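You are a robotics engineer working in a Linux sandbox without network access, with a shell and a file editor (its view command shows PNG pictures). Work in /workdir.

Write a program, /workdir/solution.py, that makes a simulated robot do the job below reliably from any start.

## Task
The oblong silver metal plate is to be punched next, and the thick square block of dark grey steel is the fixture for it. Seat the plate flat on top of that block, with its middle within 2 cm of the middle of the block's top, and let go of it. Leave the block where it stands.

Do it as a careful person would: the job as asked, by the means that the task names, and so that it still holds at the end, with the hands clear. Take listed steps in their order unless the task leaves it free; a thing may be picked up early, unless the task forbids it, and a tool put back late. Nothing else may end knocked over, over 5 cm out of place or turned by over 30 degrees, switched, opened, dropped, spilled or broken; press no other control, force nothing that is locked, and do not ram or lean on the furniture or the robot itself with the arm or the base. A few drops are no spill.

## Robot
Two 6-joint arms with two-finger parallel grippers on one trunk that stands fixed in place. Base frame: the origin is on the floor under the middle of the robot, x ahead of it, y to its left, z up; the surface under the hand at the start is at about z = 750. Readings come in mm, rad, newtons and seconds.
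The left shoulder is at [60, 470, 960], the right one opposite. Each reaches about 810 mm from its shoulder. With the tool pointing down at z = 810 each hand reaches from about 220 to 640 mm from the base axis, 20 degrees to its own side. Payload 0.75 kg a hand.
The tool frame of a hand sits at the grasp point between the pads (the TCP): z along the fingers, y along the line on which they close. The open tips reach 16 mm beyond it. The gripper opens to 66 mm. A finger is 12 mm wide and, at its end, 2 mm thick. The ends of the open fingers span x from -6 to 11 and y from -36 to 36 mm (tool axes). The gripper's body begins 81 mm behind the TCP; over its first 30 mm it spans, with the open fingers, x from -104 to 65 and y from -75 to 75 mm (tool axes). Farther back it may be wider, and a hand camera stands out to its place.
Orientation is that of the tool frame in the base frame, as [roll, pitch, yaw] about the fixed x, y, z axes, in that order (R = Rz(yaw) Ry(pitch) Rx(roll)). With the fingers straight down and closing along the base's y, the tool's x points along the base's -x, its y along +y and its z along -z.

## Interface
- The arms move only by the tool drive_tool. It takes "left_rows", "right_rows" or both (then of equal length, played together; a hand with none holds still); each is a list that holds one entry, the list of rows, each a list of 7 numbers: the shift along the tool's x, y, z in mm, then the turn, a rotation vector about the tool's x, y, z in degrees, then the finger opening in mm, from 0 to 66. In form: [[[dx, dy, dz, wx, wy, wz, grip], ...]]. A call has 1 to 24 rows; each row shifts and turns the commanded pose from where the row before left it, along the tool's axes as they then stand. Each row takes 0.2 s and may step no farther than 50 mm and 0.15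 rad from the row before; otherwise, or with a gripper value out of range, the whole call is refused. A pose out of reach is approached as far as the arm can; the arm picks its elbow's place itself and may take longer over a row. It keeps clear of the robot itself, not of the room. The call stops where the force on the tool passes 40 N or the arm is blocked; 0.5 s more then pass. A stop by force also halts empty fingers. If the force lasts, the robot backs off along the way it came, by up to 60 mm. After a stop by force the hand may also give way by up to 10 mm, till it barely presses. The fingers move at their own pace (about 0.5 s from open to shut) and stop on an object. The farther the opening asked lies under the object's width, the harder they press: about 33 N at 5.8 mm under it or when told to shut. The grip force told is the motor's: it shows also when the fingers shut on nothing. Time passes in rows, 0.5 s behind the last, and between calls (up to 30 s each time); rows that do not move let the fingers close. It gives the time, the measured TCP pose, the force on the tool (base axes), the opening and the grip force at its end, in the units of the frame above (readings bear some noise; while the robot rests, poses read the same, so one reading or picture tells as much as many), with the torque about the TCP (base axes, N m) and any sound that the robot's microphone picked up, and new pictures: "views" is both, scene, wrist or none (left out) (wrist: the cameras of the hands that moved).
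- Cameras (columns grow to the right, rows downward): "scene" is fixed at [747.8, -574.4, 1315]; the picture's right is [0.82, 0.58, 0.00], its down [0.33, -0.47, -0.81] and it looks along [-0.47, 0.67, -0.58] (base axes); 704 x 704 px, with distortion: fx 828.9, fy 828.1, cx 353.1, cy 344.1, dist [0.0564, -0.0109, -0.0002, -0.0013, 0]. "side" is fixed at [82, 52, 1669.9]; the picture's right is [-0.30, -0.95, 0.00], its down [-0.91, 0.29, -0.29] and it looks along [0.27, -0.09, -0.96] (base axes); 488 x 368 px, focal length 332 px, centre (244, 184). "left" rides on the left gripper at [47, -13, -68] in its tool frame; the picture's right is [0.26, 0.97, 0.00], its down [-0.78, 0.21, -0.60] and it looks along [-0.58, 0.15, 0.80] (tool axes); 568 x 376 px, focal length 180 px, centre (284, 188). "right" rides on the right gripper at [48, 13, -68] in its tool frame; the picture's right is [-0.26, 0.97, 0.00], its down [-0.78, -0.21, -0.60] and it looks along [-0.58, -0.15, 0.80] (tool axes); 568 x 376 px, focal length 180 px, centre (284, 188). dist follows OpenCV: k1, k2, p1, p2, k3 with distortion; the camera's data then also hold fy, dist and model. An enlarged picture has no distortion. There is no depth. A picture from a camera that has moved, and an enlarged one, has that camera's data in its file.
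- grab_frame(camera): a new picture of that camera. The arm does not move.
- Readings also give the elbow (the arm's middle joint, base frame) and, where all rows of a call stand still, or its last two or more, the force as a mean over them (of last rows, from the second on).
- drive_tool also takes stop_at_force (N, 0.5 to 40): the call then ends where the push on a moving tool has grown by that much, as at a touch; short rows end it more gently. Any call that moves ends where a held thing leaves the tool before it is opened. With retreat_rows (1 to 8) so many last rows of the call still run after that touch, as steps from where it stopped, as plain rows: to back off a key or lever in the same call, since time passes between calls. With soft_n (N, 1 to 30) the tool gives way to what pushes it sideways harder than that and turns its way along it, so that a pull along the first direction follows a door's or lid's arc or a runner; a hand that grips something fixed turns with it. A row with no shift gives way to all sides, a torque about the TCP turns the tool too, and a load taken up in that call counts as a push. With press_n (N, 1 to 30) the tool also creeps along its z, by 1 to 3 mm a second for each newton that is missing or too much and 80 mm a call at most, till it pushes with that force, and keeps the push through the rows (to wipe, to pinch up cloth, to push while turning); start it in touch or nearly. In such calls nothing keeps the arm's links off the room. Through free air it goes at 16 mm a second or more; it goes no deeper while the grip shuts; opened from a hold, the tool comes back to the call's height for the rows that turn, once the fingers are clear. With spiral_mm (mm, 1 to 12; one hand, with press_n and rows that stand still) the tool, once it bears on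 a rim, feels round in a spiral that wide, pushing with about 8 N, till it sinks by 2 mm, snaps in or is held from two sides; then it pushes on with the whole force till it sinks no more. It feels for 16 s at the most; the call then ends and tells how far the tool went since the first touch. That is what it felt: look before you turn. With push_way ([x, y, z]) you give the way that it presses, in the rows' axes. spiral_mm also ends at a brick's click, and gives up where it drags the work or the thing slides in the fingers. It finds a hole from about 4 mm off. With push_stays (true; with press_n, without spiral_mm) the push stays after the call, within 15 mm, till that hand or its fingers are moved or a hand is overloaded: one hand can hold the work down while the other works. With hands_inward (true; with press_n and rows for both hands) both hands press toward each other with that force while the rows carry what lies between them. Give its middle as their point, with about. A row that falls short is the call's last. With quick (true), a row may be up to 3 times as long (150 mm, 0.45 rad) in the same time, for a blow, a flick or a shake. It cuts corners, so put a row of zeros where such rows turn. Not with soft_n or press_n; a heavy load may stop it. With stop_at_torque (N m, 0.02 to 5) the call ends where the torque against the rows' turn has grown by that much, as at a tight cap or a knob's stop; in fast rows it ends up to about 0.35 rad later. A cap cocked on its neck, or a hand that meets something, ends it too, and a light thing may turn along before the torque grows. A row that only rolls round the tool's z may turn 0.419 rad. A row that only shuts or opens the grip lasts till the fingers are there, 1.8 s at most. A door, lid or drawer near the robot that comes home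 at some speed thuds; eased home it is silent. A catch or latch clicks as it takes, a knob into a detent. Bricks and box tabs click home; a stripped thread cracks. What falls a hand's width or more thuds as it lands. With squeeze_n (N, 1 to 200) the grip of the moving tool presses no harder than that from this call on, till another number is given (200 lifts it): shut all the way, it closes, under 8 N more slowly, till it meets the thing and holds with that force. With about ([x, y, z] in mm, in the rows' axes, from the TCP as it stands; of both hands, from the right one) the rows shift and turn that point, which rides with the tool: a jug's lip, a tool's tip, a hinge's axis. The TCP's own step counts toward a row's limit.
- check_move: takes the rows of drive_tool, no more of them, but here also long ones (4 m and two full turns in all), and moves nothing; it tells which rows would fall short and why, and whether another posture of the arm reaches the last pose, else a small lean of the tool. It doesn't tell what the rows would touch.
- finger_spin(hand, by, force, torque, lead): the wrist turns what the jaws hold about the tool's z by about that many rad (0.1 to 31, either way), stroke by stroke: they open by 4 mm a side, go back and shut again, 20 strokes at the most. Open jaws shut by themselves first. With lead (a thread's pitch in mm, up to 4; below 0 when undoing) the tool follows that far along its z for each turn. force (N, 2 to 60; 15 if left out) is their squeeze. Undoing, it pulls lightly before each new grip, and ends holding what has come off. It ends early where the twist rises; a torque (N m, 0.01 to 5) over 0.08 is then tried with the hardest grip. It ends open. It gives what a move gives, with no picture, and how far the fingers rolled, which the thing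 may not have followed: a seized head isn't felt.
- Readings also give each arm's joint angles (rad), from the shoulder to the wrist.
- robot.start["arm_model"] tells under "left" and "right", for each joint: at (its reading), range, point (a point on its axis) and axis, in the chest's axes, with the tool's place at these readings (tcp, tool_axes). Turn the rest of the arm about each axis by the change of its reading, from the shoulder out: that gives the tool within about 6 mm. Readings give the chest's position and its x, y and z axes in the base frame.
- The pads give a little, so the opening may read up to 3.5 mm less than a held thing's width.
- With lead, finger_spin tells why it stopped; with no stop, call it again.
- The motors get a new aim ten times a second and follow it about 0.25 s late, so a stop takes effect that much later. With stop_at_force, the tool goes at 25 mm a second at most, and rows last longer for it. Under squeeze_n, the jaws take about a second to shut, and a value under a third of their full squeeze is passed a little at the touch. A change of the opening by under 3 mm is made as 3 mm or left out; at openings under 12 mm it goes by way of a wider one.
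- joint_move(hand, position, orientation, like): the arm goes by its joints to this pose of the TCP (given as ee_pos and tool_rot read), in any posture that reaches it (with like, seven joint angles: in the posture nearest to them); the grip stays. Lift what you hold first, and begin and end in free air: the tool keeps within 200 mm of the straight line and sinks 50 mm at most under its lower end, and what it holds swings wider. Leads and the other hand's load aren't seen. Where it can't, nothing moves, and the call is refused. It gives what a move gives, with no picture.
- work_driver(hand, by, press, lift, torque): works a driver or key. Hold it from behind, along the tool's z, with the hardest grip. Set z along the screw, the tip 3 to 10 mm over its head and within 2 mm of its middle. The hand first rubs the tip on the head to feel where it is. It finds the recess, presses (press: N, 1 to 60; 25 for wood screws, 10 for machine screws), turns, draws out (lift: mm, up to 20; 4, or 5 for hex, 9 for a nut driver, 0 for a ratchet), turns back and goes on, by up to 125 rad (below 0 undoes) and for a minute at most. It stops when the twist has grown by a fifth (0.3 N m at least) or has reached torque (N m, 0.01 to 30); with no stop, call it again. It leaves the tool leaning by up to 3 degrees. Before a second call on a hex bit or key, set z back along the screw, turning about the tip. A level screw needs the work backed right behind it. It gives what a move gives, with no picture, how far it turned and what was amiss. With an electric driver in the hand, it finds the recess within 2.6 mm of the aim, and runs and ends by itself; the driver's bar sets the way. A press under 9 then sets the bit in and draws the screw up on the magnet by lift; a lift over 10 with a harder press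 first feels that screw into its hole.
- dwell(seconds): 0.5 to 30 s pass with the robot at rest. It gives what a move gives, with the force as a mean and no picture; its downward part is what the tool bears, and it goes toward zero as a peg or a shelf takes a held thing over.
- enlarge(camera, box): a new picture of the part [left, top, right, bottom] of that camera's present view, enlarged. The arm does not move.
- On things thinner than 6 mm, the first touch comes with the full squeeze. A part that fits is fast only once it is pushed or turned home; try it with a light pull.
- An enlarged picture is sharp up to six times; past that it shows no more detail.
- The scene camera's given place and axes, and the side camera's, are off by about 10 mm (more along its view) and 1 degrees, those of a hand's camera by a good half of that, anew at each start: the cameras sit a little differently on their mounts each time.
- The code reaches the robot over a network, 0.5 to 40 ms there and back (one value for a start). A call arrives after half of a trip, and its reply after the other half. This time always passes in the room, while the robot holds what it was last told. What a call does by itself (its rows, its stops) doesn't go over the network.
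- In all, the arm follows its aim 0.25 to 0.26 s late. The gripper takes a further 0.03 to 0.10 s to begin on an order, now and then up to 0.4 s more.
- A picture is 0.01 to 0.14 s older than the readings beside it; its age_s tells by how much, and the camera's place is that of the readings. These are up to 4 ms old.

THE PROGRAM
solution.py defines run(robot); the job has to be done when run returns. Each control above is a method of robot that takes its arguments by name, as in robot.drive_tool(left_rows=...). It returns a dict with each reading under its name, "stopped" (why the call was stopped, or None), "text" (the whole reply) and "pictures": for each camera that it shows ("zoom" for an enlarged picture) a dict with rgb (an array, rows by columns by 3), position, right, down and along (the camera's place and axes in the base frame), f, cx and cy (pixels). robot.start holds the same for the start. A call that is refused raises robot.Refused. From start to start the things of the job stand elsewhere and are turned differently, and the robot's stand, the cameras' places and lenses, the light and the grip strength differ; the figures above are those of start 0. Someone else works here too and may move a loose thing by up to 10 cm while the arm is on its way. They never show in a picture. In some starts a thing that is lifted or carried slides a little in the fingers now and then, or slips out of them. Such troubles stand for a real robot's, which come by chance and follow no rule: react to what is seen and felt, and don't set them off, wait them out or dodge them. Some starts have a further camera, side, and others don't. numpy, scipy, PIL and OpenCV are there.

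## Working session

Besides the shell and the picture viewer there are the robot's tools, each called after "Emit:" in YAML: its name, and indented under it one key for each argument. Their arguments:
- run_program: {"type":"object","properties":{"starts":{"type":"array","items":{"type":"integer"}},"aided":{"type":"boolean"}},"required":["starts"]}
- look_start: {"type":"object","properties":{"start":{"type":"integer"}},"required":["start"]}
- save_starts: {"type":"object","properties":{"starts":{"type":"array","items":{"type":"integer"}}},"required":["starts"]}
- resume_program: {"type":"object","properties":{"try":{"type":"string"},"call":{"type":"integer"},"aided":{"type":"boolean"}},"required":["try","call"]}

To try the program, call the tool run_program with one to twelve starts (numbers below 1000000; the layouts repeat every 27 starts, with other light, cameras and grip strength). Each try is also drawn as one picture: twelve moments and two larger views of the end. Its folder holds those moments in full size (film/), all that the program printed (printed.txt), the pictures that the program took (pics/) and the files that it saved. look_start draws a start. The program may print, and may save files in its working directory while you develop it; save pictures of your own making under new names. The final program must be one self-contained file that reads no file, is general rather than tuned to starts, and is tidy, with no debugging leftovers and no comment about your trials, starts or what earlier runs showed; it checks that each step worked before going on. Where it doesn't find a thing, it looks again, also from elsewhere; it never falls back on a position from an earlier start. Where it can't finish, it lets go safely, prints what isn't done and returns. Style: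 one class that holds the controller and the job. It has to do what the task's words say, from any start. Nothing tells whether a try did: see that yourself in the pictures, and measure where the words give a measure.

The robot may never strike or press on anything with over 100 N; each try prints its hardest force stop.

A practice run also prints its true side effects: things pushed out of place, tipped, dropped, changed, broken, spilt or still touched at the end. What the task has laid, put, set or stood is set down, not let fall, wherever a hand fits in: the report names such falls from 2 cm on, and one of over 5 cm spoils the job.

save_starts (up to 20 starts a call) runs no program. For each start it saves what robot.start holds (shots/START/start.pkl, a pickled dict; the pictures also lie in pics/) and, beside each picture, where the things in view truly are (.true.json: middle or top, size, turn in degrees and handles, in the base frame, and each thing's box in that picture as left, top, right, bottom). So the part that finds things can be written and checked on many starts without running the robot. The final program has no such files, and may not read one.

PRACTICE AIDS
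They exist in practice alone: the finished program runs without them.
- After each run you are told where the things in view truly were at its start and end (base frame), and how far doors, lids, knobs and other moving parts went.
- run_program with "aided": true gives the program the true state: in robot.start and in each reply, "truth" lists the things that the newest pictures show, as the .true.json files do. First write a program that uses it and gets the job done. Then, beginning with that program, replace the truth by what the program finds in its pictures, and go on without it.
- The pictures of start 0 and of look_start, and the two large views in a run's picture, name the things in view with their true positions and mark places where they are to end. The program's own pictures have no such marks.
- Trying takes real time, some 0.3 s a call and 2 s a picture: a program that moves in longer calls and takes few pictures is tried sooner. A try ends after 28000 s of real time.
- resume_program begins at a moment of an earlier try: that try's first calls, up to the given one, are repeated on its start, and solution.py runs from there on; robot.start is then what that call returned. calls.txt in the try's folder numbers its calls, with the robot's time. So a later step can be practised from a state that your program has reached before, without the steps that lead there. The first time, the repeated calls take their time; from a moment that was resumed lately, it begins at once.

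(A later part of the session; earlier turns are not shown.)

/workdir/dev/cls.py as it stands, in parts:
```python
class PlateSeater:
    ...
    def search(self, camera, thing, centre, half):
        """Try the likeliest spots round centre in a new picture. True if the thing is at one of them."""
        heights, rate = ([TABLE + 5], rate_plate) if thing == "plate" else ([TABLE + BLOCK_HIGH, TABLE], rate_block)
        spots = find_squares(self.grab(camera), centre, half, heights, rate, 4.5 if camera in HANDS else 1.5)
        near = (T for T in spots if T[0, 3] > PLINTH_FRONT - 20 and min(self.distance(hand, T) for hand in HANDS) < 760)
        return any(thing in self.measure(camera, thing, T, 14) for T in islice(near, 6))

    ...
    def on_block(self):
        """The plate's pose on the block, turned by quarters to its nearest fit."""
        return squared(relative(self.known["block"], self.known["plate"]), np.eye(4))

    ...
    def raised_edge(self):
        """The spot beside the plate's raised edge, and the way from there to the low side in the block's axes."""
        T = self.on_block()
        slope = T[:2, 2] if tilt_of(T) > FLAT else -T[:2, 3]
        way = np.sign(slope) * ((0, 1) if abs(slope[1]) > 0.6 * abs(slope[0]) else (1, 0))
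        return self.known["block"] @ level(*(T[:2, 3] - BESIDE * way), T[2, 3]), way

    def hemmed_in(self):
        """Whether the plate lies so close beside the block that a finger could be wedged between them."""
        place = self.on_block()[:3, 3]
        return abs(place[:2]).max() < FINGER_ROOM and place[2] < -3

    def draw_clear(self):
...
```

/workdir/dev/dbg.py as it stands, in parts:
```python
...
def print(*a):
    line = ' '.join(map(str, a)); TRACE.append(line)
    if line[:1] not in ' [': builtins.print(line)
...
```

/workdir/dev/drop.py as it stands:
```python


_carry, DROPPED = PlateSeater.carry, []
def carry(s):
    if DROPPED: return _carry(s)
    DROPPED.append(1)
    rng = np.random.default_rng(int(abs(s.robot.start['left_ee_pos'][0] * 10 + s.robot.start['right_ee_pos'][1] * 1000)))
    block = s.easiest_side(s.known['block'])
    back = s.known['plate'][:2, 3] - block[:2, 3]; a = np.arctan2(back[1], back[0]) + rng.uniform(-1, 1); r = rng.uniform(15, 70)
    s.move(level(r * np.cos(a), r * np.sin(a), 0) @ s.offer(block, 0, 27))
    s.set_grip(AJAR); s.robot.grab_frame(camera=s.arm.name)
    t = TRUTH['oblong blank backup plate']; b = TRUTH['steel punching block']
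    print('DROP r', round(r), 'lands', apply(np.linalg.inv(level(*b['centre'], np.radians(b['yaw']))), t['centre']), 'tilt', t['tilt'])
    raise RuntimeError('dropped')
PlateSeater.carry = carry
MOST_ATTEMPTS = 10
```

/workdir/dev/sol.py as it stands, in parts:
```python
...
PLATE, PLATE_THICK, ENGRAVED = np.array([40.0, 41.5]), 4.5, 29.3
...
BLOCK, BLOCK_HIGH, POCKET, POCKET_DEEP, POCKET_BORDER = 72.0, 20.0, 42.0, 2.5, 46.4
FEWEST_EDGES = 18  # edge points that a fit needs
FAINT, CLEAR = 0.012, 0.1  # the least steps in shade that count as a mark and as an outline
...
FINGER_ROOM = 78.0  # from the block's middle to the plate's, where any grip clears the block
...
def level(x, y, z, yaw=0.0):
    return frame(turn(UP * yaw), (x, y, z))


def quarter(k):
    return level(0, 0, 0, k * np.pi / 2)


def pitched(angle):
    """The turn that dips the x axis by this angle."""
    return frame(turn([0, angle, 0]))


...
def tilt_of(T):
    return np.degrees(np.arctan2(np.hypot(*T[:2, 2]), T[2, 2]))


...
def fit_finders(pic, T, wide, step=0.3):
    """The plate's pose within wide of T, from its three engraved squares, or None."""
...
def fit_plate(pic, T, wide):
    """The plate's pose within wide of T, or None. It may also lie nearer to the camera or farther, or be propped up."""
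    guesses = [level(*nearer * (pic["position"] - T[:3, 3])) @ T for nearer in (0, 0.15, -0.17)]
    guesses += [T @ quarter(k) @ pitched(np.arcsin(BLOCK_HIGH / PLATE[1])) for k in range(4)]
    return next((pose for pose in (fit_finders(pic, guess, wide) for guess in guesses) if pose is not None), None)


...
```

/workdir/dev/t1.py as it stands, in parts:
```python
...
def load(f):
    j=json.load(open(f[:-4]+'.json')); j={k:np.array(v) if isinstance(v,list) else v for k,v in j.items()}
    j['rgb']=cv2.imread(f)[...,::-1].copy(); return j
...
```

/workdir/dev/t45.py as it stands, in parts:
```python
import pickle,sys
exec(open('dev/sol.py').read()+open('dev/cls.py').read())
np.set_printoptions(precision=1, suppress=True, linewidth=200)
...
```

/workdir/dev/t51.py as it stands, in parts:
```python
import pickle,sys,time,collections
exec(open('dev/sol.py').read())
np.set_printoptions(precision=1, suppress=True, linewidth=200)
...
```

View /workdir/dev/m1.png

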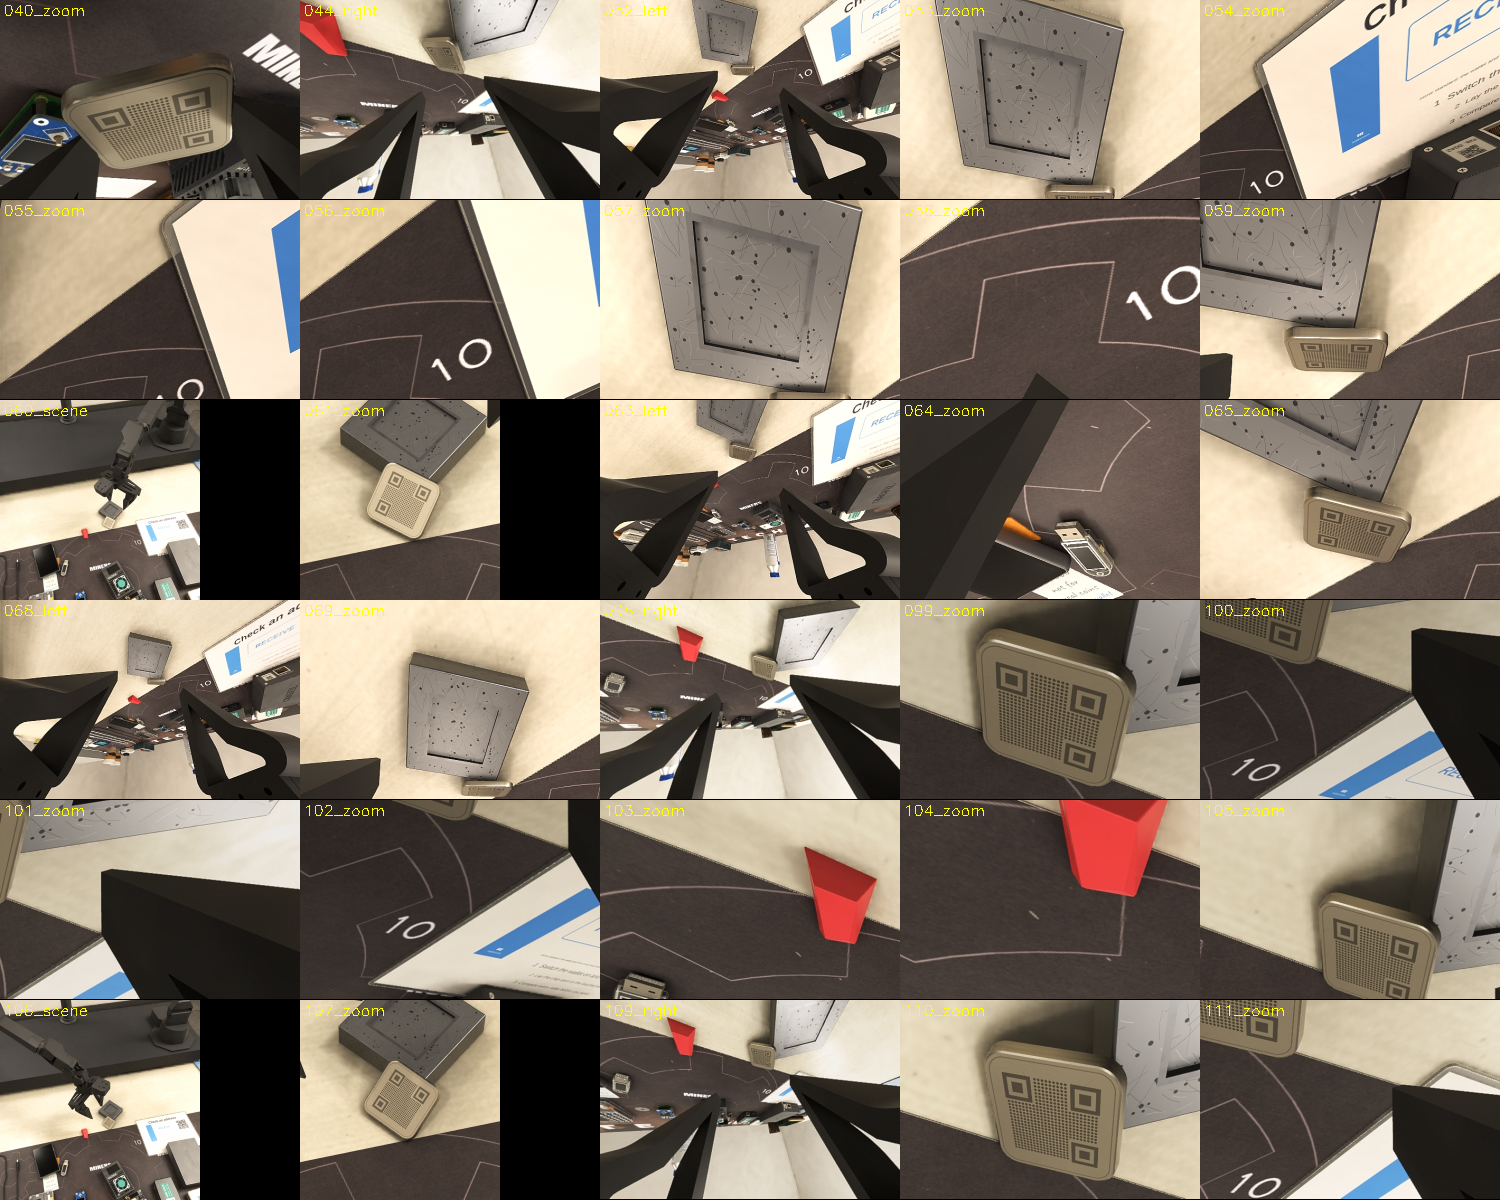

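```bash
cd /workdir; sed -n 290,340p runs/056_start101/trace.txt | grep -v "NONE" | cut -c1-200; echo; grep -v NONE runs/056_start125/trace.txt | grep -E "==|Setback|DROP|rel" | cut -c1-200
```

```text
  grip 0 0.0 25.9
  move [376.  65. 804.] lean 14 miss [0.4 0.4 3.7] [-0.2  0.1  0.3] push 5.3 F [-14.1, 14.9, 3.6]
    free 5.3 steps -2.0/-1.4/5.0 -2.0/-1.6/5.3 -2.0/-2.3/5.2 -2.0/-1.1/5.3 -2.0/-1.1/4.7 -2.0/-0.8/4.7 -2.0/-1.5/5.2 -2.0/-1.3/4.6 -1.9/-2.1/4.2 -2.0/-3.7/5.8 -2.0/0.0/9.2 -1.7/0.2/11.3 -1.1/-0.0/13.1
  creep 16 True left [-0.3 -0.4 -5.7] [ 0.  -0.  -0.1] F [3.4, -0.6, 16.0]
    free 5.3 steps 0.0/0.0/15.4 0.0/0.1/8.1 -1.9/0.0/13.2 -0.4/0.0/9.1 -1.6/0.0/10.6 -1.2/0.0/11.1 -1.0/-0.1/10.4 -1.2/-0.1/10.6 -1.2/0.0/12.5 -0.6/0.1/13.4
  creep 10 True left [ 0.  -0.8 -5. ] [-0.8 -0.7 -0. ] F [11.4, -12.3, 14.2]
  move [365.  90. 835.] lean 14 miss [-0.2  0.1 -2.3] [0.1 0.1 0. ] push -9.4 F [13.3, -15.1, -6.6]
  see#552 left block B [361.9  86.4 771.4] [-139.    -2.9    1.5] rel [-0.6 -0.1  3.3] [0.2 3.1 2.4] TRUE [363.0, 93.0, 772.0] 37.0 4 B [363.0, 92.0] 37.0
  grip 0 0.0 22.3
  move [375.  66. 804.] lean 13 miss [0.7 1.1 3.2] [-0.  -0.1 -0.1] push 4.1 F [-13.6, 14.9, 2.4]
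    free 4.5 steps -2.0/-1.9/5.2 -2.0/-0.5/6.0 -2.0/-1.3/3.7 -2.0/-1.5/4.5 -2.0/-2.4/3.8 -2.0/-1.9/3.7 -2.0/-1.8/3.3 -2.0/-0.4/4.7 -2.0/-2.9/3.9 -2.0/-2.0/4.7 -2.0/-0.6/8.9 -1.9/0.0/13.8
  creep 12 True left [-0.2  0.5 -5. ] [-0.1  0.  -0. ] F [1.7, -1.7, 13.9]
    free 4.5 steps 0.0/0.1/9.9 -1.5/-0.1/11.4 -1.1/0.1/8.4 -1.9/-0.1/11.5 -1.0/-0.0/12.3 -0.8/0.0/12.1 -0.8/0.1/9.1 -1.7/-0.1/12.0 -0.8/-0.0/10.5 -1.3/-0.1/11.5 -1.0/-0.1/11.9 -0.9/0.0/12.4 -0.7/0.0/1
  creep 13 True left [ 0.3 -0.4 -4.8] [-0.7 -0.5  0.1] F [16.2, -17.2, 14.9]
  move [363.  91. 836.] lean 13 miss [-1.  -1.9 -2.9] [0.1 0.  0.1] push -9.8 F [13.8, -15.0, -6.9]
  see#584 left block B [359.8  89.5 770.7] [-139.2   -4.     1.4] rel [-0.1 -0.1  3.3] [0.1 4.2 2.2] TRUE [361.0, 95.0, 772.0] 37.0 4 B [361.0, 95.0] 37.0
  grip 0 0.0 25.5
  move [375. 106. 801.] lean 14 miss [ 0.7 -1.4  4.8] [-0.4 -0.3 -0.2] push 5.2 F [2.9, -3.8, 5.6]
    free 5.2 steps -2.0/-2.4/4.6 -2.0/-1.7/5.8 -2.0/-2.5/5.3 -2.0/-1.6/5.7 -2.0/-1.9/5.4 -2.0/-0.9/8.0 -2.0/-0.1/9.6 -2.0/-0.1/12.8 -1.2/0.0/14.2 -0.8/-0.1/16.0
  creep 10 True left [  0.3  -0.5 -12.5] [0.4 0.3 0.1] F [-0.9, 4.0, 15.8]
    free 5.2 steps -0.0/0.0/16.7 0.0/-2.3/13.3 -1.1/-0.1/15.8 0.0/0.0/14.3 -0.8/-0.0/13.8 -0.9/0.0/16.7 0.0/0.1/16.0 0.0/-0.2/16.3 0.0/0.0/15.3 0.0/0.0/14.9 -0.6/0.0/16.0 0.0/0.3/15.0 -0.5/-0.0/12.5 -
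  creep 20 True left [-4.2 -1.4 -2.5] [0.1 0.1 0.1] F [4.9, -10.2, 15.2]
  move [362.  95. 835.] lean 14 miss [-1.6  4.  -7.1] [0.7 0.2 0.2] push -9.8 F [-2.1, 1.5, -10.1]
  see#620 left block B [355.7  83.2 771.6] [-140.3   -2.8    1.7] rel [0.8 0.2 1.5] [ 0.  -0.3 -0.2] TRUE [355.0, 89.0, 770.0] 35.0 0 B [355.0, 89.0] 35.0
[620 552s] == withdraw left
  move [ 399.  469. 1004.] lean 0 miss [-2.5 -0.2 -1.6] [-1.4  0.4  0.2] push -9.3 F [-0.2, -0.8, -9.4]
The plate is seated in the block.
calls 623 time 561.6

[0 0s] == locate plate right
[2 0s] == locate block right
[5 9s] == inspect block left
[8 13s] == inspect plate left
[11 16s] == pick left
DROP r 50 lands [-29.1  49.8   3. ] tilt 34
Setback: dropped.
[33 41s] == inspect plate left
[36 45s] == inspect block left
  see#39 left block B [246.8 161.7 774.8] [30.5 -2.9  0.5] rel [51.4 29.4 -5. ] [ 0.  34.   0.2] TRUE [277.0, 203.0, 763.0] 124.0 34 B [252.0, 151.0] -56.0
[39 47s] == draw_clear left
[57 66s] == inspect plate left
[60 68s] == inspect block left
  see#63 left block B [247.4 161.8 774.8] [30.4 -2.7  0.3] rel [51.1 29.1 -4.4] [ 0.2 33.9  0.4] TRUE [278.0, 202.0, 764.0] 124.0 34 B [252.0, 151.0] -56.0
[63 70s] == pick left
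[81 88s] == carry left
  see#84 left block B [262.7 157.3 776.3] [-150.6    3.    -1.5] rel [  0.7 -12.5  29. ] [0.7 6.  0.8] tip [-3.7 -0.1 -9.5] TRUE [246.0, 160.0, 798.0] -56.0 7 B [252.0, 151.0] -56.0
[84 96s] == lower left
  see#86 left block B [262.1 157.7 775.4] [-149.7    1.5    0.7] rel [-6.  -0.4 17.1] [-0.7  7.4 -2.3] tip [-3.7 -0.1 -9.6] TRUE [257.0, 155.0, 785.0] -56.0 8 B [252.0, 151.0] -56.0
  see#101 left block B [261.5 157.9 775.2] [-149.9    1.8    0.5] rel [-2.9 -0.1 10.7] [ 0.5  5.5 -0.2] tip [-3.7 -0.1 -9.5] TRUE [255.0, 153.0, 779.0] -56.0 6 B [252.0, 151.0] -56.0
  see#102 left block B [261.5 157.9 775.1] [-149.8    1.8    0.6] rel [-2.9 -0.1 10.8] [ 0.4  5.5 -0.3] tip [-3.7 -0.1 -9.6] TRUE [255.0, 153.0, 779.0] -56.0 6 B [252.0, 151.0] -56.0
  see#103 left block B [261.4 157.9 775.1] [-149.7    1.8    0.8] rel [-2.9 -0.1 10.8] [ 0.2  5.6 -0.5] tip [-3.7 -0.1 -9.5] TRUE [255.0, 153.0, 779.0] -56.0 6 B [252.0, 151.0] -56.0
Setback: the plate did not come down over the pocket.
[104 110s] == set_aside left
[119 127s] == inspect block left
[122 131s] == inspect plate left
[125 134s] == pick left
Setback: the plate is not seen where it was.
[131 141s] == inspect block left
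[134 144s] == inspect plate left
[137 148s] == pick left
[163 170s] == carry left
Setback: the arm was stopped: stopped in row 5 (left hand): the held thing left the tool; the commanded pose is now the measured one.
[165 173s] == inspect block left
[168 178s] == inspect plate left
[171 180s] == pick left
[191 199s] == carry left
  see#193 left block B [262.8 157.7 777. ] [-150.7    2.2   -2.4] rel [  1.2 -12.   31.6] [1.  6.4 3. ] tip [-2.9 -0.2 -2.6] TRUE [246.0, 159.0, 801.0] -56.0 7 B [252.0, 151.0] -56.0
[193 202s] == lower left
  see#195 left block B [262.8 157.5 775.1] [-149.8    1.7    0.7] rel [-4.  -1.  18.4] [-1.7  6.7 -3.1] tip [-2.9 -0.1 -2.7] TRUE [255.0, 154.0, 786.0] -57.0 7 B [252.0, 151.0] -56.0
  see#201 left block B [262.3 158.  775. ] [-149.9    1.6    0.1] rel [-3.2  1.3 11.7] [-0.3  6.  -0.7] tip [-2.9 -0.1 -2.7] TRUE [256.0, 152.0, 779.0] -56.0 6 B [252.0, 151.0] -56.0
  see#209 left block B [261.8 157.6 775. ] [-149.9    1.7   -0.2] rel [-2.  -0.3  7.1] [ 0.   5.6 -0. ] tip [-2.9 -0.1 -2.7] TRUE [254.0, 152.0, 775.0] -56.0 6 B [252.0, 151.0] -56.0
  see#214 left block B [261.8 157.6 775.6] [-149.9    1.9    0.2] rel [-2.2  0.6  3.7] [ 0.1  5.3 -0.2] tip [-2.9 -0.2 -2.6] TRUE [255.0, 152.0, 772.0] -56.0 6 B [252.0, 151.0] -56.0
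[216 218s] == work_home left
  see#219 left block B [263.4 159.3 774.3] [-149.5    1.9   -0.1] rel [-2.4  0.7  3.2] [0.1 3.5 0.7] TRUE [255.0, 152.0, 771.0] -56.0 4 B [252.0, 151.0] -56.0
  see#238 left block B [263.2 159.1 775.3] [-149.5    2.2    0.4] rel [0.2 0.8 1.3] [-0.1 -0.5  0.1] TRUE [253.0, 150.0, 770.0] -56.0 0 B [252.0, 151.0] -56.0
[238 237s] == withdraw left
```

```bash
cd /workdir; cat > dev/t60.py <<'EOF'
import sys, pickle, glob, time
sys.path.insert(0,'/workdir/dev')
from sol import *
import sol
np.set_printoptions(precision=1, suppress=True)
def variants(pic,T,wide):
    out={}
    prop=np.arcsin(BLOCK_HIGH/PLATE[1])
    def first(gs): 
        return next((p for p in (fit_finders(pic,g,wide) for g in gs) if p is not None),None)
    near=lambda n: level(*n*(pic['position']-T[:3,3]))@T
    out['flat']=first([near(n) for n in (0,0.15,-0.17)])
    for n in (0,0.07,0.12):
        for a in (29,35):
            out[f'p{n}_{a}']=first([near(n)@quarter(k)@pitched(np.radians(a)) for k in range(4)])
    return out
cnt={}
tot=0
for d in sorted(glob.glob('runs/05[3-6]_*')):
    try: L=pickle.load(open(d+'/log.pkl','rb'))
    except Exception as e: continue
    for e in L:
        if e.get('grab'): continue
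        t=e['truth'].get('oblong blank backup plate')
        if not t or not (20<t['tilt']<60): continue
        if e['radius']>64 and e['radius']!=63: continue
        if np.linalg.norm(e['guess'][:2,3]-t['centre'][:2])>30 or t['centre'][2]>772: continue
        wide=e['radius']-28+8
        v=variants(e['pic'],e['guess'],wide); tot+=1
        print(d,e['tag'],e['cam'],wide,t['tilt'],' '.join(k for k,x in v.items() if x is not None))
        for k,x in v.items(): cnt[k]=cnt.get(k,0)+(x is not None or v['flat'] is not None)
print(tot,cnt)
EOF
python3 dev/t60.py
```

```text
runs/055_start102 43 left 22 31 p0_29 p0_35 p0.07_29 p0.07_35 p0.12_29 p0.12_35
runs/055_start102 49 left 26 31 p0_29 p0_35 p0.07_29 p0.07_35 p0.12_35
runs/055_start102 51 scene 22 31 flat p0_29 p0_35 p0.07_29 p0.07_35 p0.12_29 p0.12_35
runs/055_start102 55 left 22 31 flat p0_29 p0_35 p0.07_29 p0.07_35
runs/055_start102 116 left 22 32 flat p0_29 p0_35 p0.07_29 p0.07_35 p0.12_35
runs/055_start102 122 left 43 32 flat
runs/055_start102 124 left 23 32 flat
runs/055_start102 126 left 18 32 flat
runs/055_start104 44 right 22 30 p0_29 p0_35 p0.07_29 p0.07_35 p0.12_29 p0.12_35
runs/055_start104 49 right 26 30 p0_29 p0_35 p0.07_29 p0.07_35 p0.12_29 p0.12_35
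runs/055_start104 51 scene 22 30 p0_29 p0_35 p0.07_29 p0.07_35 p0.12_29
runs/055_start104 67 scene 22 30 p0_29 p0_35 p0.07_29 p0.07_35 p0.12_29
runs/055_start104 146 scene 22 30 p0_29 p0_35 p0.07_29 p0.07_35 p0.12_29 p0.12_35
runs/055_start122 49 right 22 30 p0_29 p0_35 p0.07_35 p0.12_35
runs/055_start122 54 right 26 30 
runs/055_start122 57 scene 22 30 flat p0_29 p0_35 p0.07_29 p0.07_35 p0.12_29 p0.12_35
runs/055_start122 61 right 22 30 p0_29 p0_35 p0.07_29 p0.07_35 p0.12_29 p0.12_35
runs/055_start122 66 right 26 30 p0_29 p0_35 p0.07_29 p0.07_35 p0.12_29 p0.12_35
runs/055_start122 69 scene 22 30 flat p0_29 p0_35 p0.07_29 p0.07_35 p0.12_29 p0.12_35
runs/055_start122 72 right 22 30 flat p0_29 p0_35 p0.07_29 p0.07_35 p0.12_29 p0.12_35
runs/056_start101 51 left 26 36 
runs/056_start101 53 scene 22 36 flat p0_29 p0_35 p0.07_29 p0.07_35 p0.12_29 p0.12_35
runs/056_start101 57 left 22 36 p0_29 p0_35 p0.07_29 p0.07_35 p0.12_29 p0.12_35
runs/056_start101 85 right 22 34 p0.12_29
runs/056_start101 91 right 26 34 p0.07_35 p0.12_35
runs/056_start101 93 scene 22 34 flat p0_29 p0_35 p0.07_29 p0.07_35 p0.12_29 p0.12_35
runs/056_start101 96 right 22 34 p0.07_29 p0.07_35 p0.12_29 p0.12_35
runs/056_start101 102 right 26 34 p0_29 p0_35 p0.07_29 p0.07_35 p0.12_29 p0.12_35
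runs/056_start101 174 right 22 37 
runs/056_start101 179 right 26 37 p0.07_29 p0.07_35 p0.12_29 p0.12_35
runs/056_start101 181 scene 22 37 p0_29 p0_35 p0.07_29 p0.07_35 p0.12_29 p0.12_35
runs/056_start101 193 left 26 37 p0_29 p0_35 p0.07_35 p0.12_35
runs/056_start101 224 right 22 37 
runs/056_start101 230 right 26 37 p0_35 p0.07_29 p0.07_35 p0.12_29 p0.12_35
runs/056_start101 232 scene 22 37 flat p0_29 p0_35 p0.07_29 p0.07_35 p0.12_29 p0.12_35
runs/056_start101 242 left 22 37 p0_29 p0_35 p0.07_29 p0.07_35 p0.12_35
runs/056_start101 272 right 22 34 
runs/056_start101 278 right 26 34 
runs/056_start101 280 scene 22 34 p0_29 p0_35 p0.07_29 p0.07_35 p0.12_29 p0.12_35
runs/056_start101 289 left 22 34 p0_29 p0_35 p0.07_29 p0.07_35 p0.12_29 p0.12_35
runs/056_start101 320 right 22 39 
runs/056_start101 326 right 26 39 
runs/056_start101 328 scene 22 39 flat p0_29 p0_35 p0.07_29 p0.07_35 p0.12_29 p0.12_35
runs/056_start125 36 left 22 34 p0_29 p0_35 p0.07_29 p0.07_35 p0.12_29 p0.12_35
runs/056_start125 60 left 22 34 p0_29 p0_35 p0.07_29 p0.07_35 p0.12_29 p0.12_35
runs/056_start125 66 left 43 34 flat p0_29 p0.07_29 p0.12_29 p0.12_35
runs/056_start125 68 left 23 34 flat p0.07_29 p0.12_29
runs/056_start125 70 left 18 34 flat p0_29
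48 {'flat': 16, 'p0_29': 35, 'p0_35': 36, 'p0.07_29': 36, 'p0.07_35': 39, 'p0.12_29': 35, 'p0.12_35': 37}
```

```bash
cd /workdir; cat > dev/t61.py <<'EOF'
import glob,re
for d in sorted(glob.glob('runs/0[3-5]*/trace.txt')):
    if int(d[5:8])<36: continue
    seq=[];on=False
    for l in open(d):
        if '==' in l:
            if seq and len(seq)>1: 
                if any(abs(s[3])>1.3 and abs(s[4])>1.3 for s in seq) or len(seq)>3: print(d[5:-10],' | '.join('(%.1f %.1f) p%.1f r%.1f'%(s[0],s[1],s[3],s[4]) for s in seq))
            seq=[];on='work_home' in l
        m=re.search(r'rel \[([^\]]*)\] \[([^\]]*)\]',l)
        if m and on:
            a=[float(x) for x in m.group(1).split()];b=[float(x) for x in m.group(2).split()]
            seq.append((a[0],a[1],a[2],b[1],b[2]))
EOF
python3 dev/t61.py
```

```text
038_start43 (-0.6 3.0) p4.0 r3.8 | (-0.8 1.4) p4.0 r3.6 | (-0.7 1.4) p3.9 r3.5 | (-0.7 1.2) p4.0 r3.6 | (-0.6 -0.6) p4.0 r-0.1 | (0.1 -0.5) p0.6 r-0.1
038_start57 (-1.1 -1.8) p4.4 r-3.9 | (-0.6 0.4) p3.3 r-0.1 | (-0.1 -0.3) p-0.0 r-0.3
038_start61 (-3.0 0.8) p3.4 r-0.4 | (0.1 0.8) p-0.2 r-0.4 | (0.1 0.9) p-0.1 r-0.3 | (0.1 0.9) p-0.3 r-0.2 | (0.1 0.9) p-0.3 r-0.3 | (0.1 0.9) p-0.2 r-0.3 | (0.1 0.9) p-0.3 r-0.3 | (0.0 0.9) p-0.3 r-0.3
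055_start122 (-0.7 -2.2) p3.9 r-3.8 | (-0.6 0.4) p3.9 r0.4 | (0.1 -0.2) p0.5 r0.2
056_start101 (-0.6 0.9) p3.0 r3.4 | (-0.1 0.3) p4.2 r3.2 | (-0.5 -0.1) p3.1 r3.1 | (-0.4 -0.1) p3.3 r2.8 | (-0.1 -0.1) p4.2 r2.5 | (-0.6 -0.1) p3.1 r2.4 | (-0.1 -0.1) p4.2 r2.2 | (0.8 0.2) p-0.3 r-0.2
```

```bash
cd /workdir; cp dev/sol.py dev/sol_v056.py; cp dev/cls.py dev/cls_v056.py; python3 - <<'EOF'
s=open('dev/sol.py').read()
old=s[s.index('    guesses = [level(*nearer'):s.index('    return next((pose for pose in (fit_finders')]
new='''    ray = pic["position"] - T[:3, 3]
    guesses = [level(*nearer * ray) @ T for nearer in (0, 0.15, -0.17)]
    guesses += [level(*nearer * ray) @ T @ quarter(k) @ pitched(PROPPED) for nearer in (0, 0.09) for k in range(4)]
'''
s=s.replace(old,new)
s=s.replace('FEWEST_EDGES = 18','PROPPED = np.radians(33)  # the slope of a plate that leans against the block\nFEWEST_EDGES = 18')
open('dev/sol.py','w').write(s)
c=open('dev/cls.py').read()
c=c.replace('''        way = np.sign(slope) * ((0, 1) if abs(slope[1]) > 0.6 * abs(slope[0]) else (1, 0))
''','''        bias = 1.7 if self.nudges % 2 else 0.6  # a raised corner is tried from each of its sides in turn
        way = np.sign(slope) * ((0, 1) if abs(slope[1]) > bias * abs(slope[0]) else (1, 0))
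''')
c=c.replace('''        """Whether the plate lies so close beside the block that a finger could be wedged between them."""
        place = self.on_block()[:3, 3]
        return abs(place[:2]).max() < FINGER_ROOM and place[2] < -3
''','''        """Whether the plate lies flat so close beside the block that a finger could be wedged between them."""
        T = self.on_block()
        return abs(T[:2, 3]).max() < FINGER_ROOM and T[2, 3] < -3 and tilt_of(T) < 15
''')
open('dev/cls.py','w').write(c)
EOF
diff dev/sol.py dev/sol_v056.py; diff dev/cls.py dev/cls_v056.py; cat dev/sol.py dev/cls.py dev/dbg.py dev/drop.py > solution.py; awk 'length>124' dev/sol.py dev/cls.py
```

```text
22d21
< PROPPED = np.radians(33)  # the slope of a plate that leans against the block
324,326c323,324
<     ray = pic["position"] - T[:3, 3]
<     guesses = [level(*nearer * ray) @ T for nearer in (0, 0.15, -0.17)]
<     guesses += [level(*nearer * ray) @ T @ quarter(k) @ pitched(PROPPED) for nearer in (0, 0.09) for k in range(4)]
---
>     guesses = [level(*nearer * (pic["position"] - T[:3, 3])) @ T for nearer in (0, 0.15, -0.17)]
>     guesses += [T @ quarter(k) @ pitched(np.arcsin(BLOCK_HIGH / PLATE[1])) for k in range(4)]
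354,355c354
<         bias = 1.7 if self.nudges % 2 else 0.6  # a raised corner is tried from each of its sides in turn
<         way = np.sign(slope) * ((0, 1) if abs(slope[1]) > bias * abs(slope[0]) else (1, 0))
---
>         way = np.sign(slope) * ((0, 1) if abs(slope[1]) > 0.6 * abs(slope[0]) else (1, 0))
359,361c358,360
<         """Whether the plate lies flat so close beside the block that a finger could be wedged between them."""
<         T = self.on_block()
<         return abs(T[:2, 3]).max() < FINGER_ROOM and T[2, 3] < -3 and tilt_of(T) < 15
---
>         """Whether the plate lies so close beside the block that a finger could be wedged between them."""
>         place = self.on_block()[:3, 3]
>         return abs(place[:2]).max() < FINGER_ROOM and place[2] < -3
```

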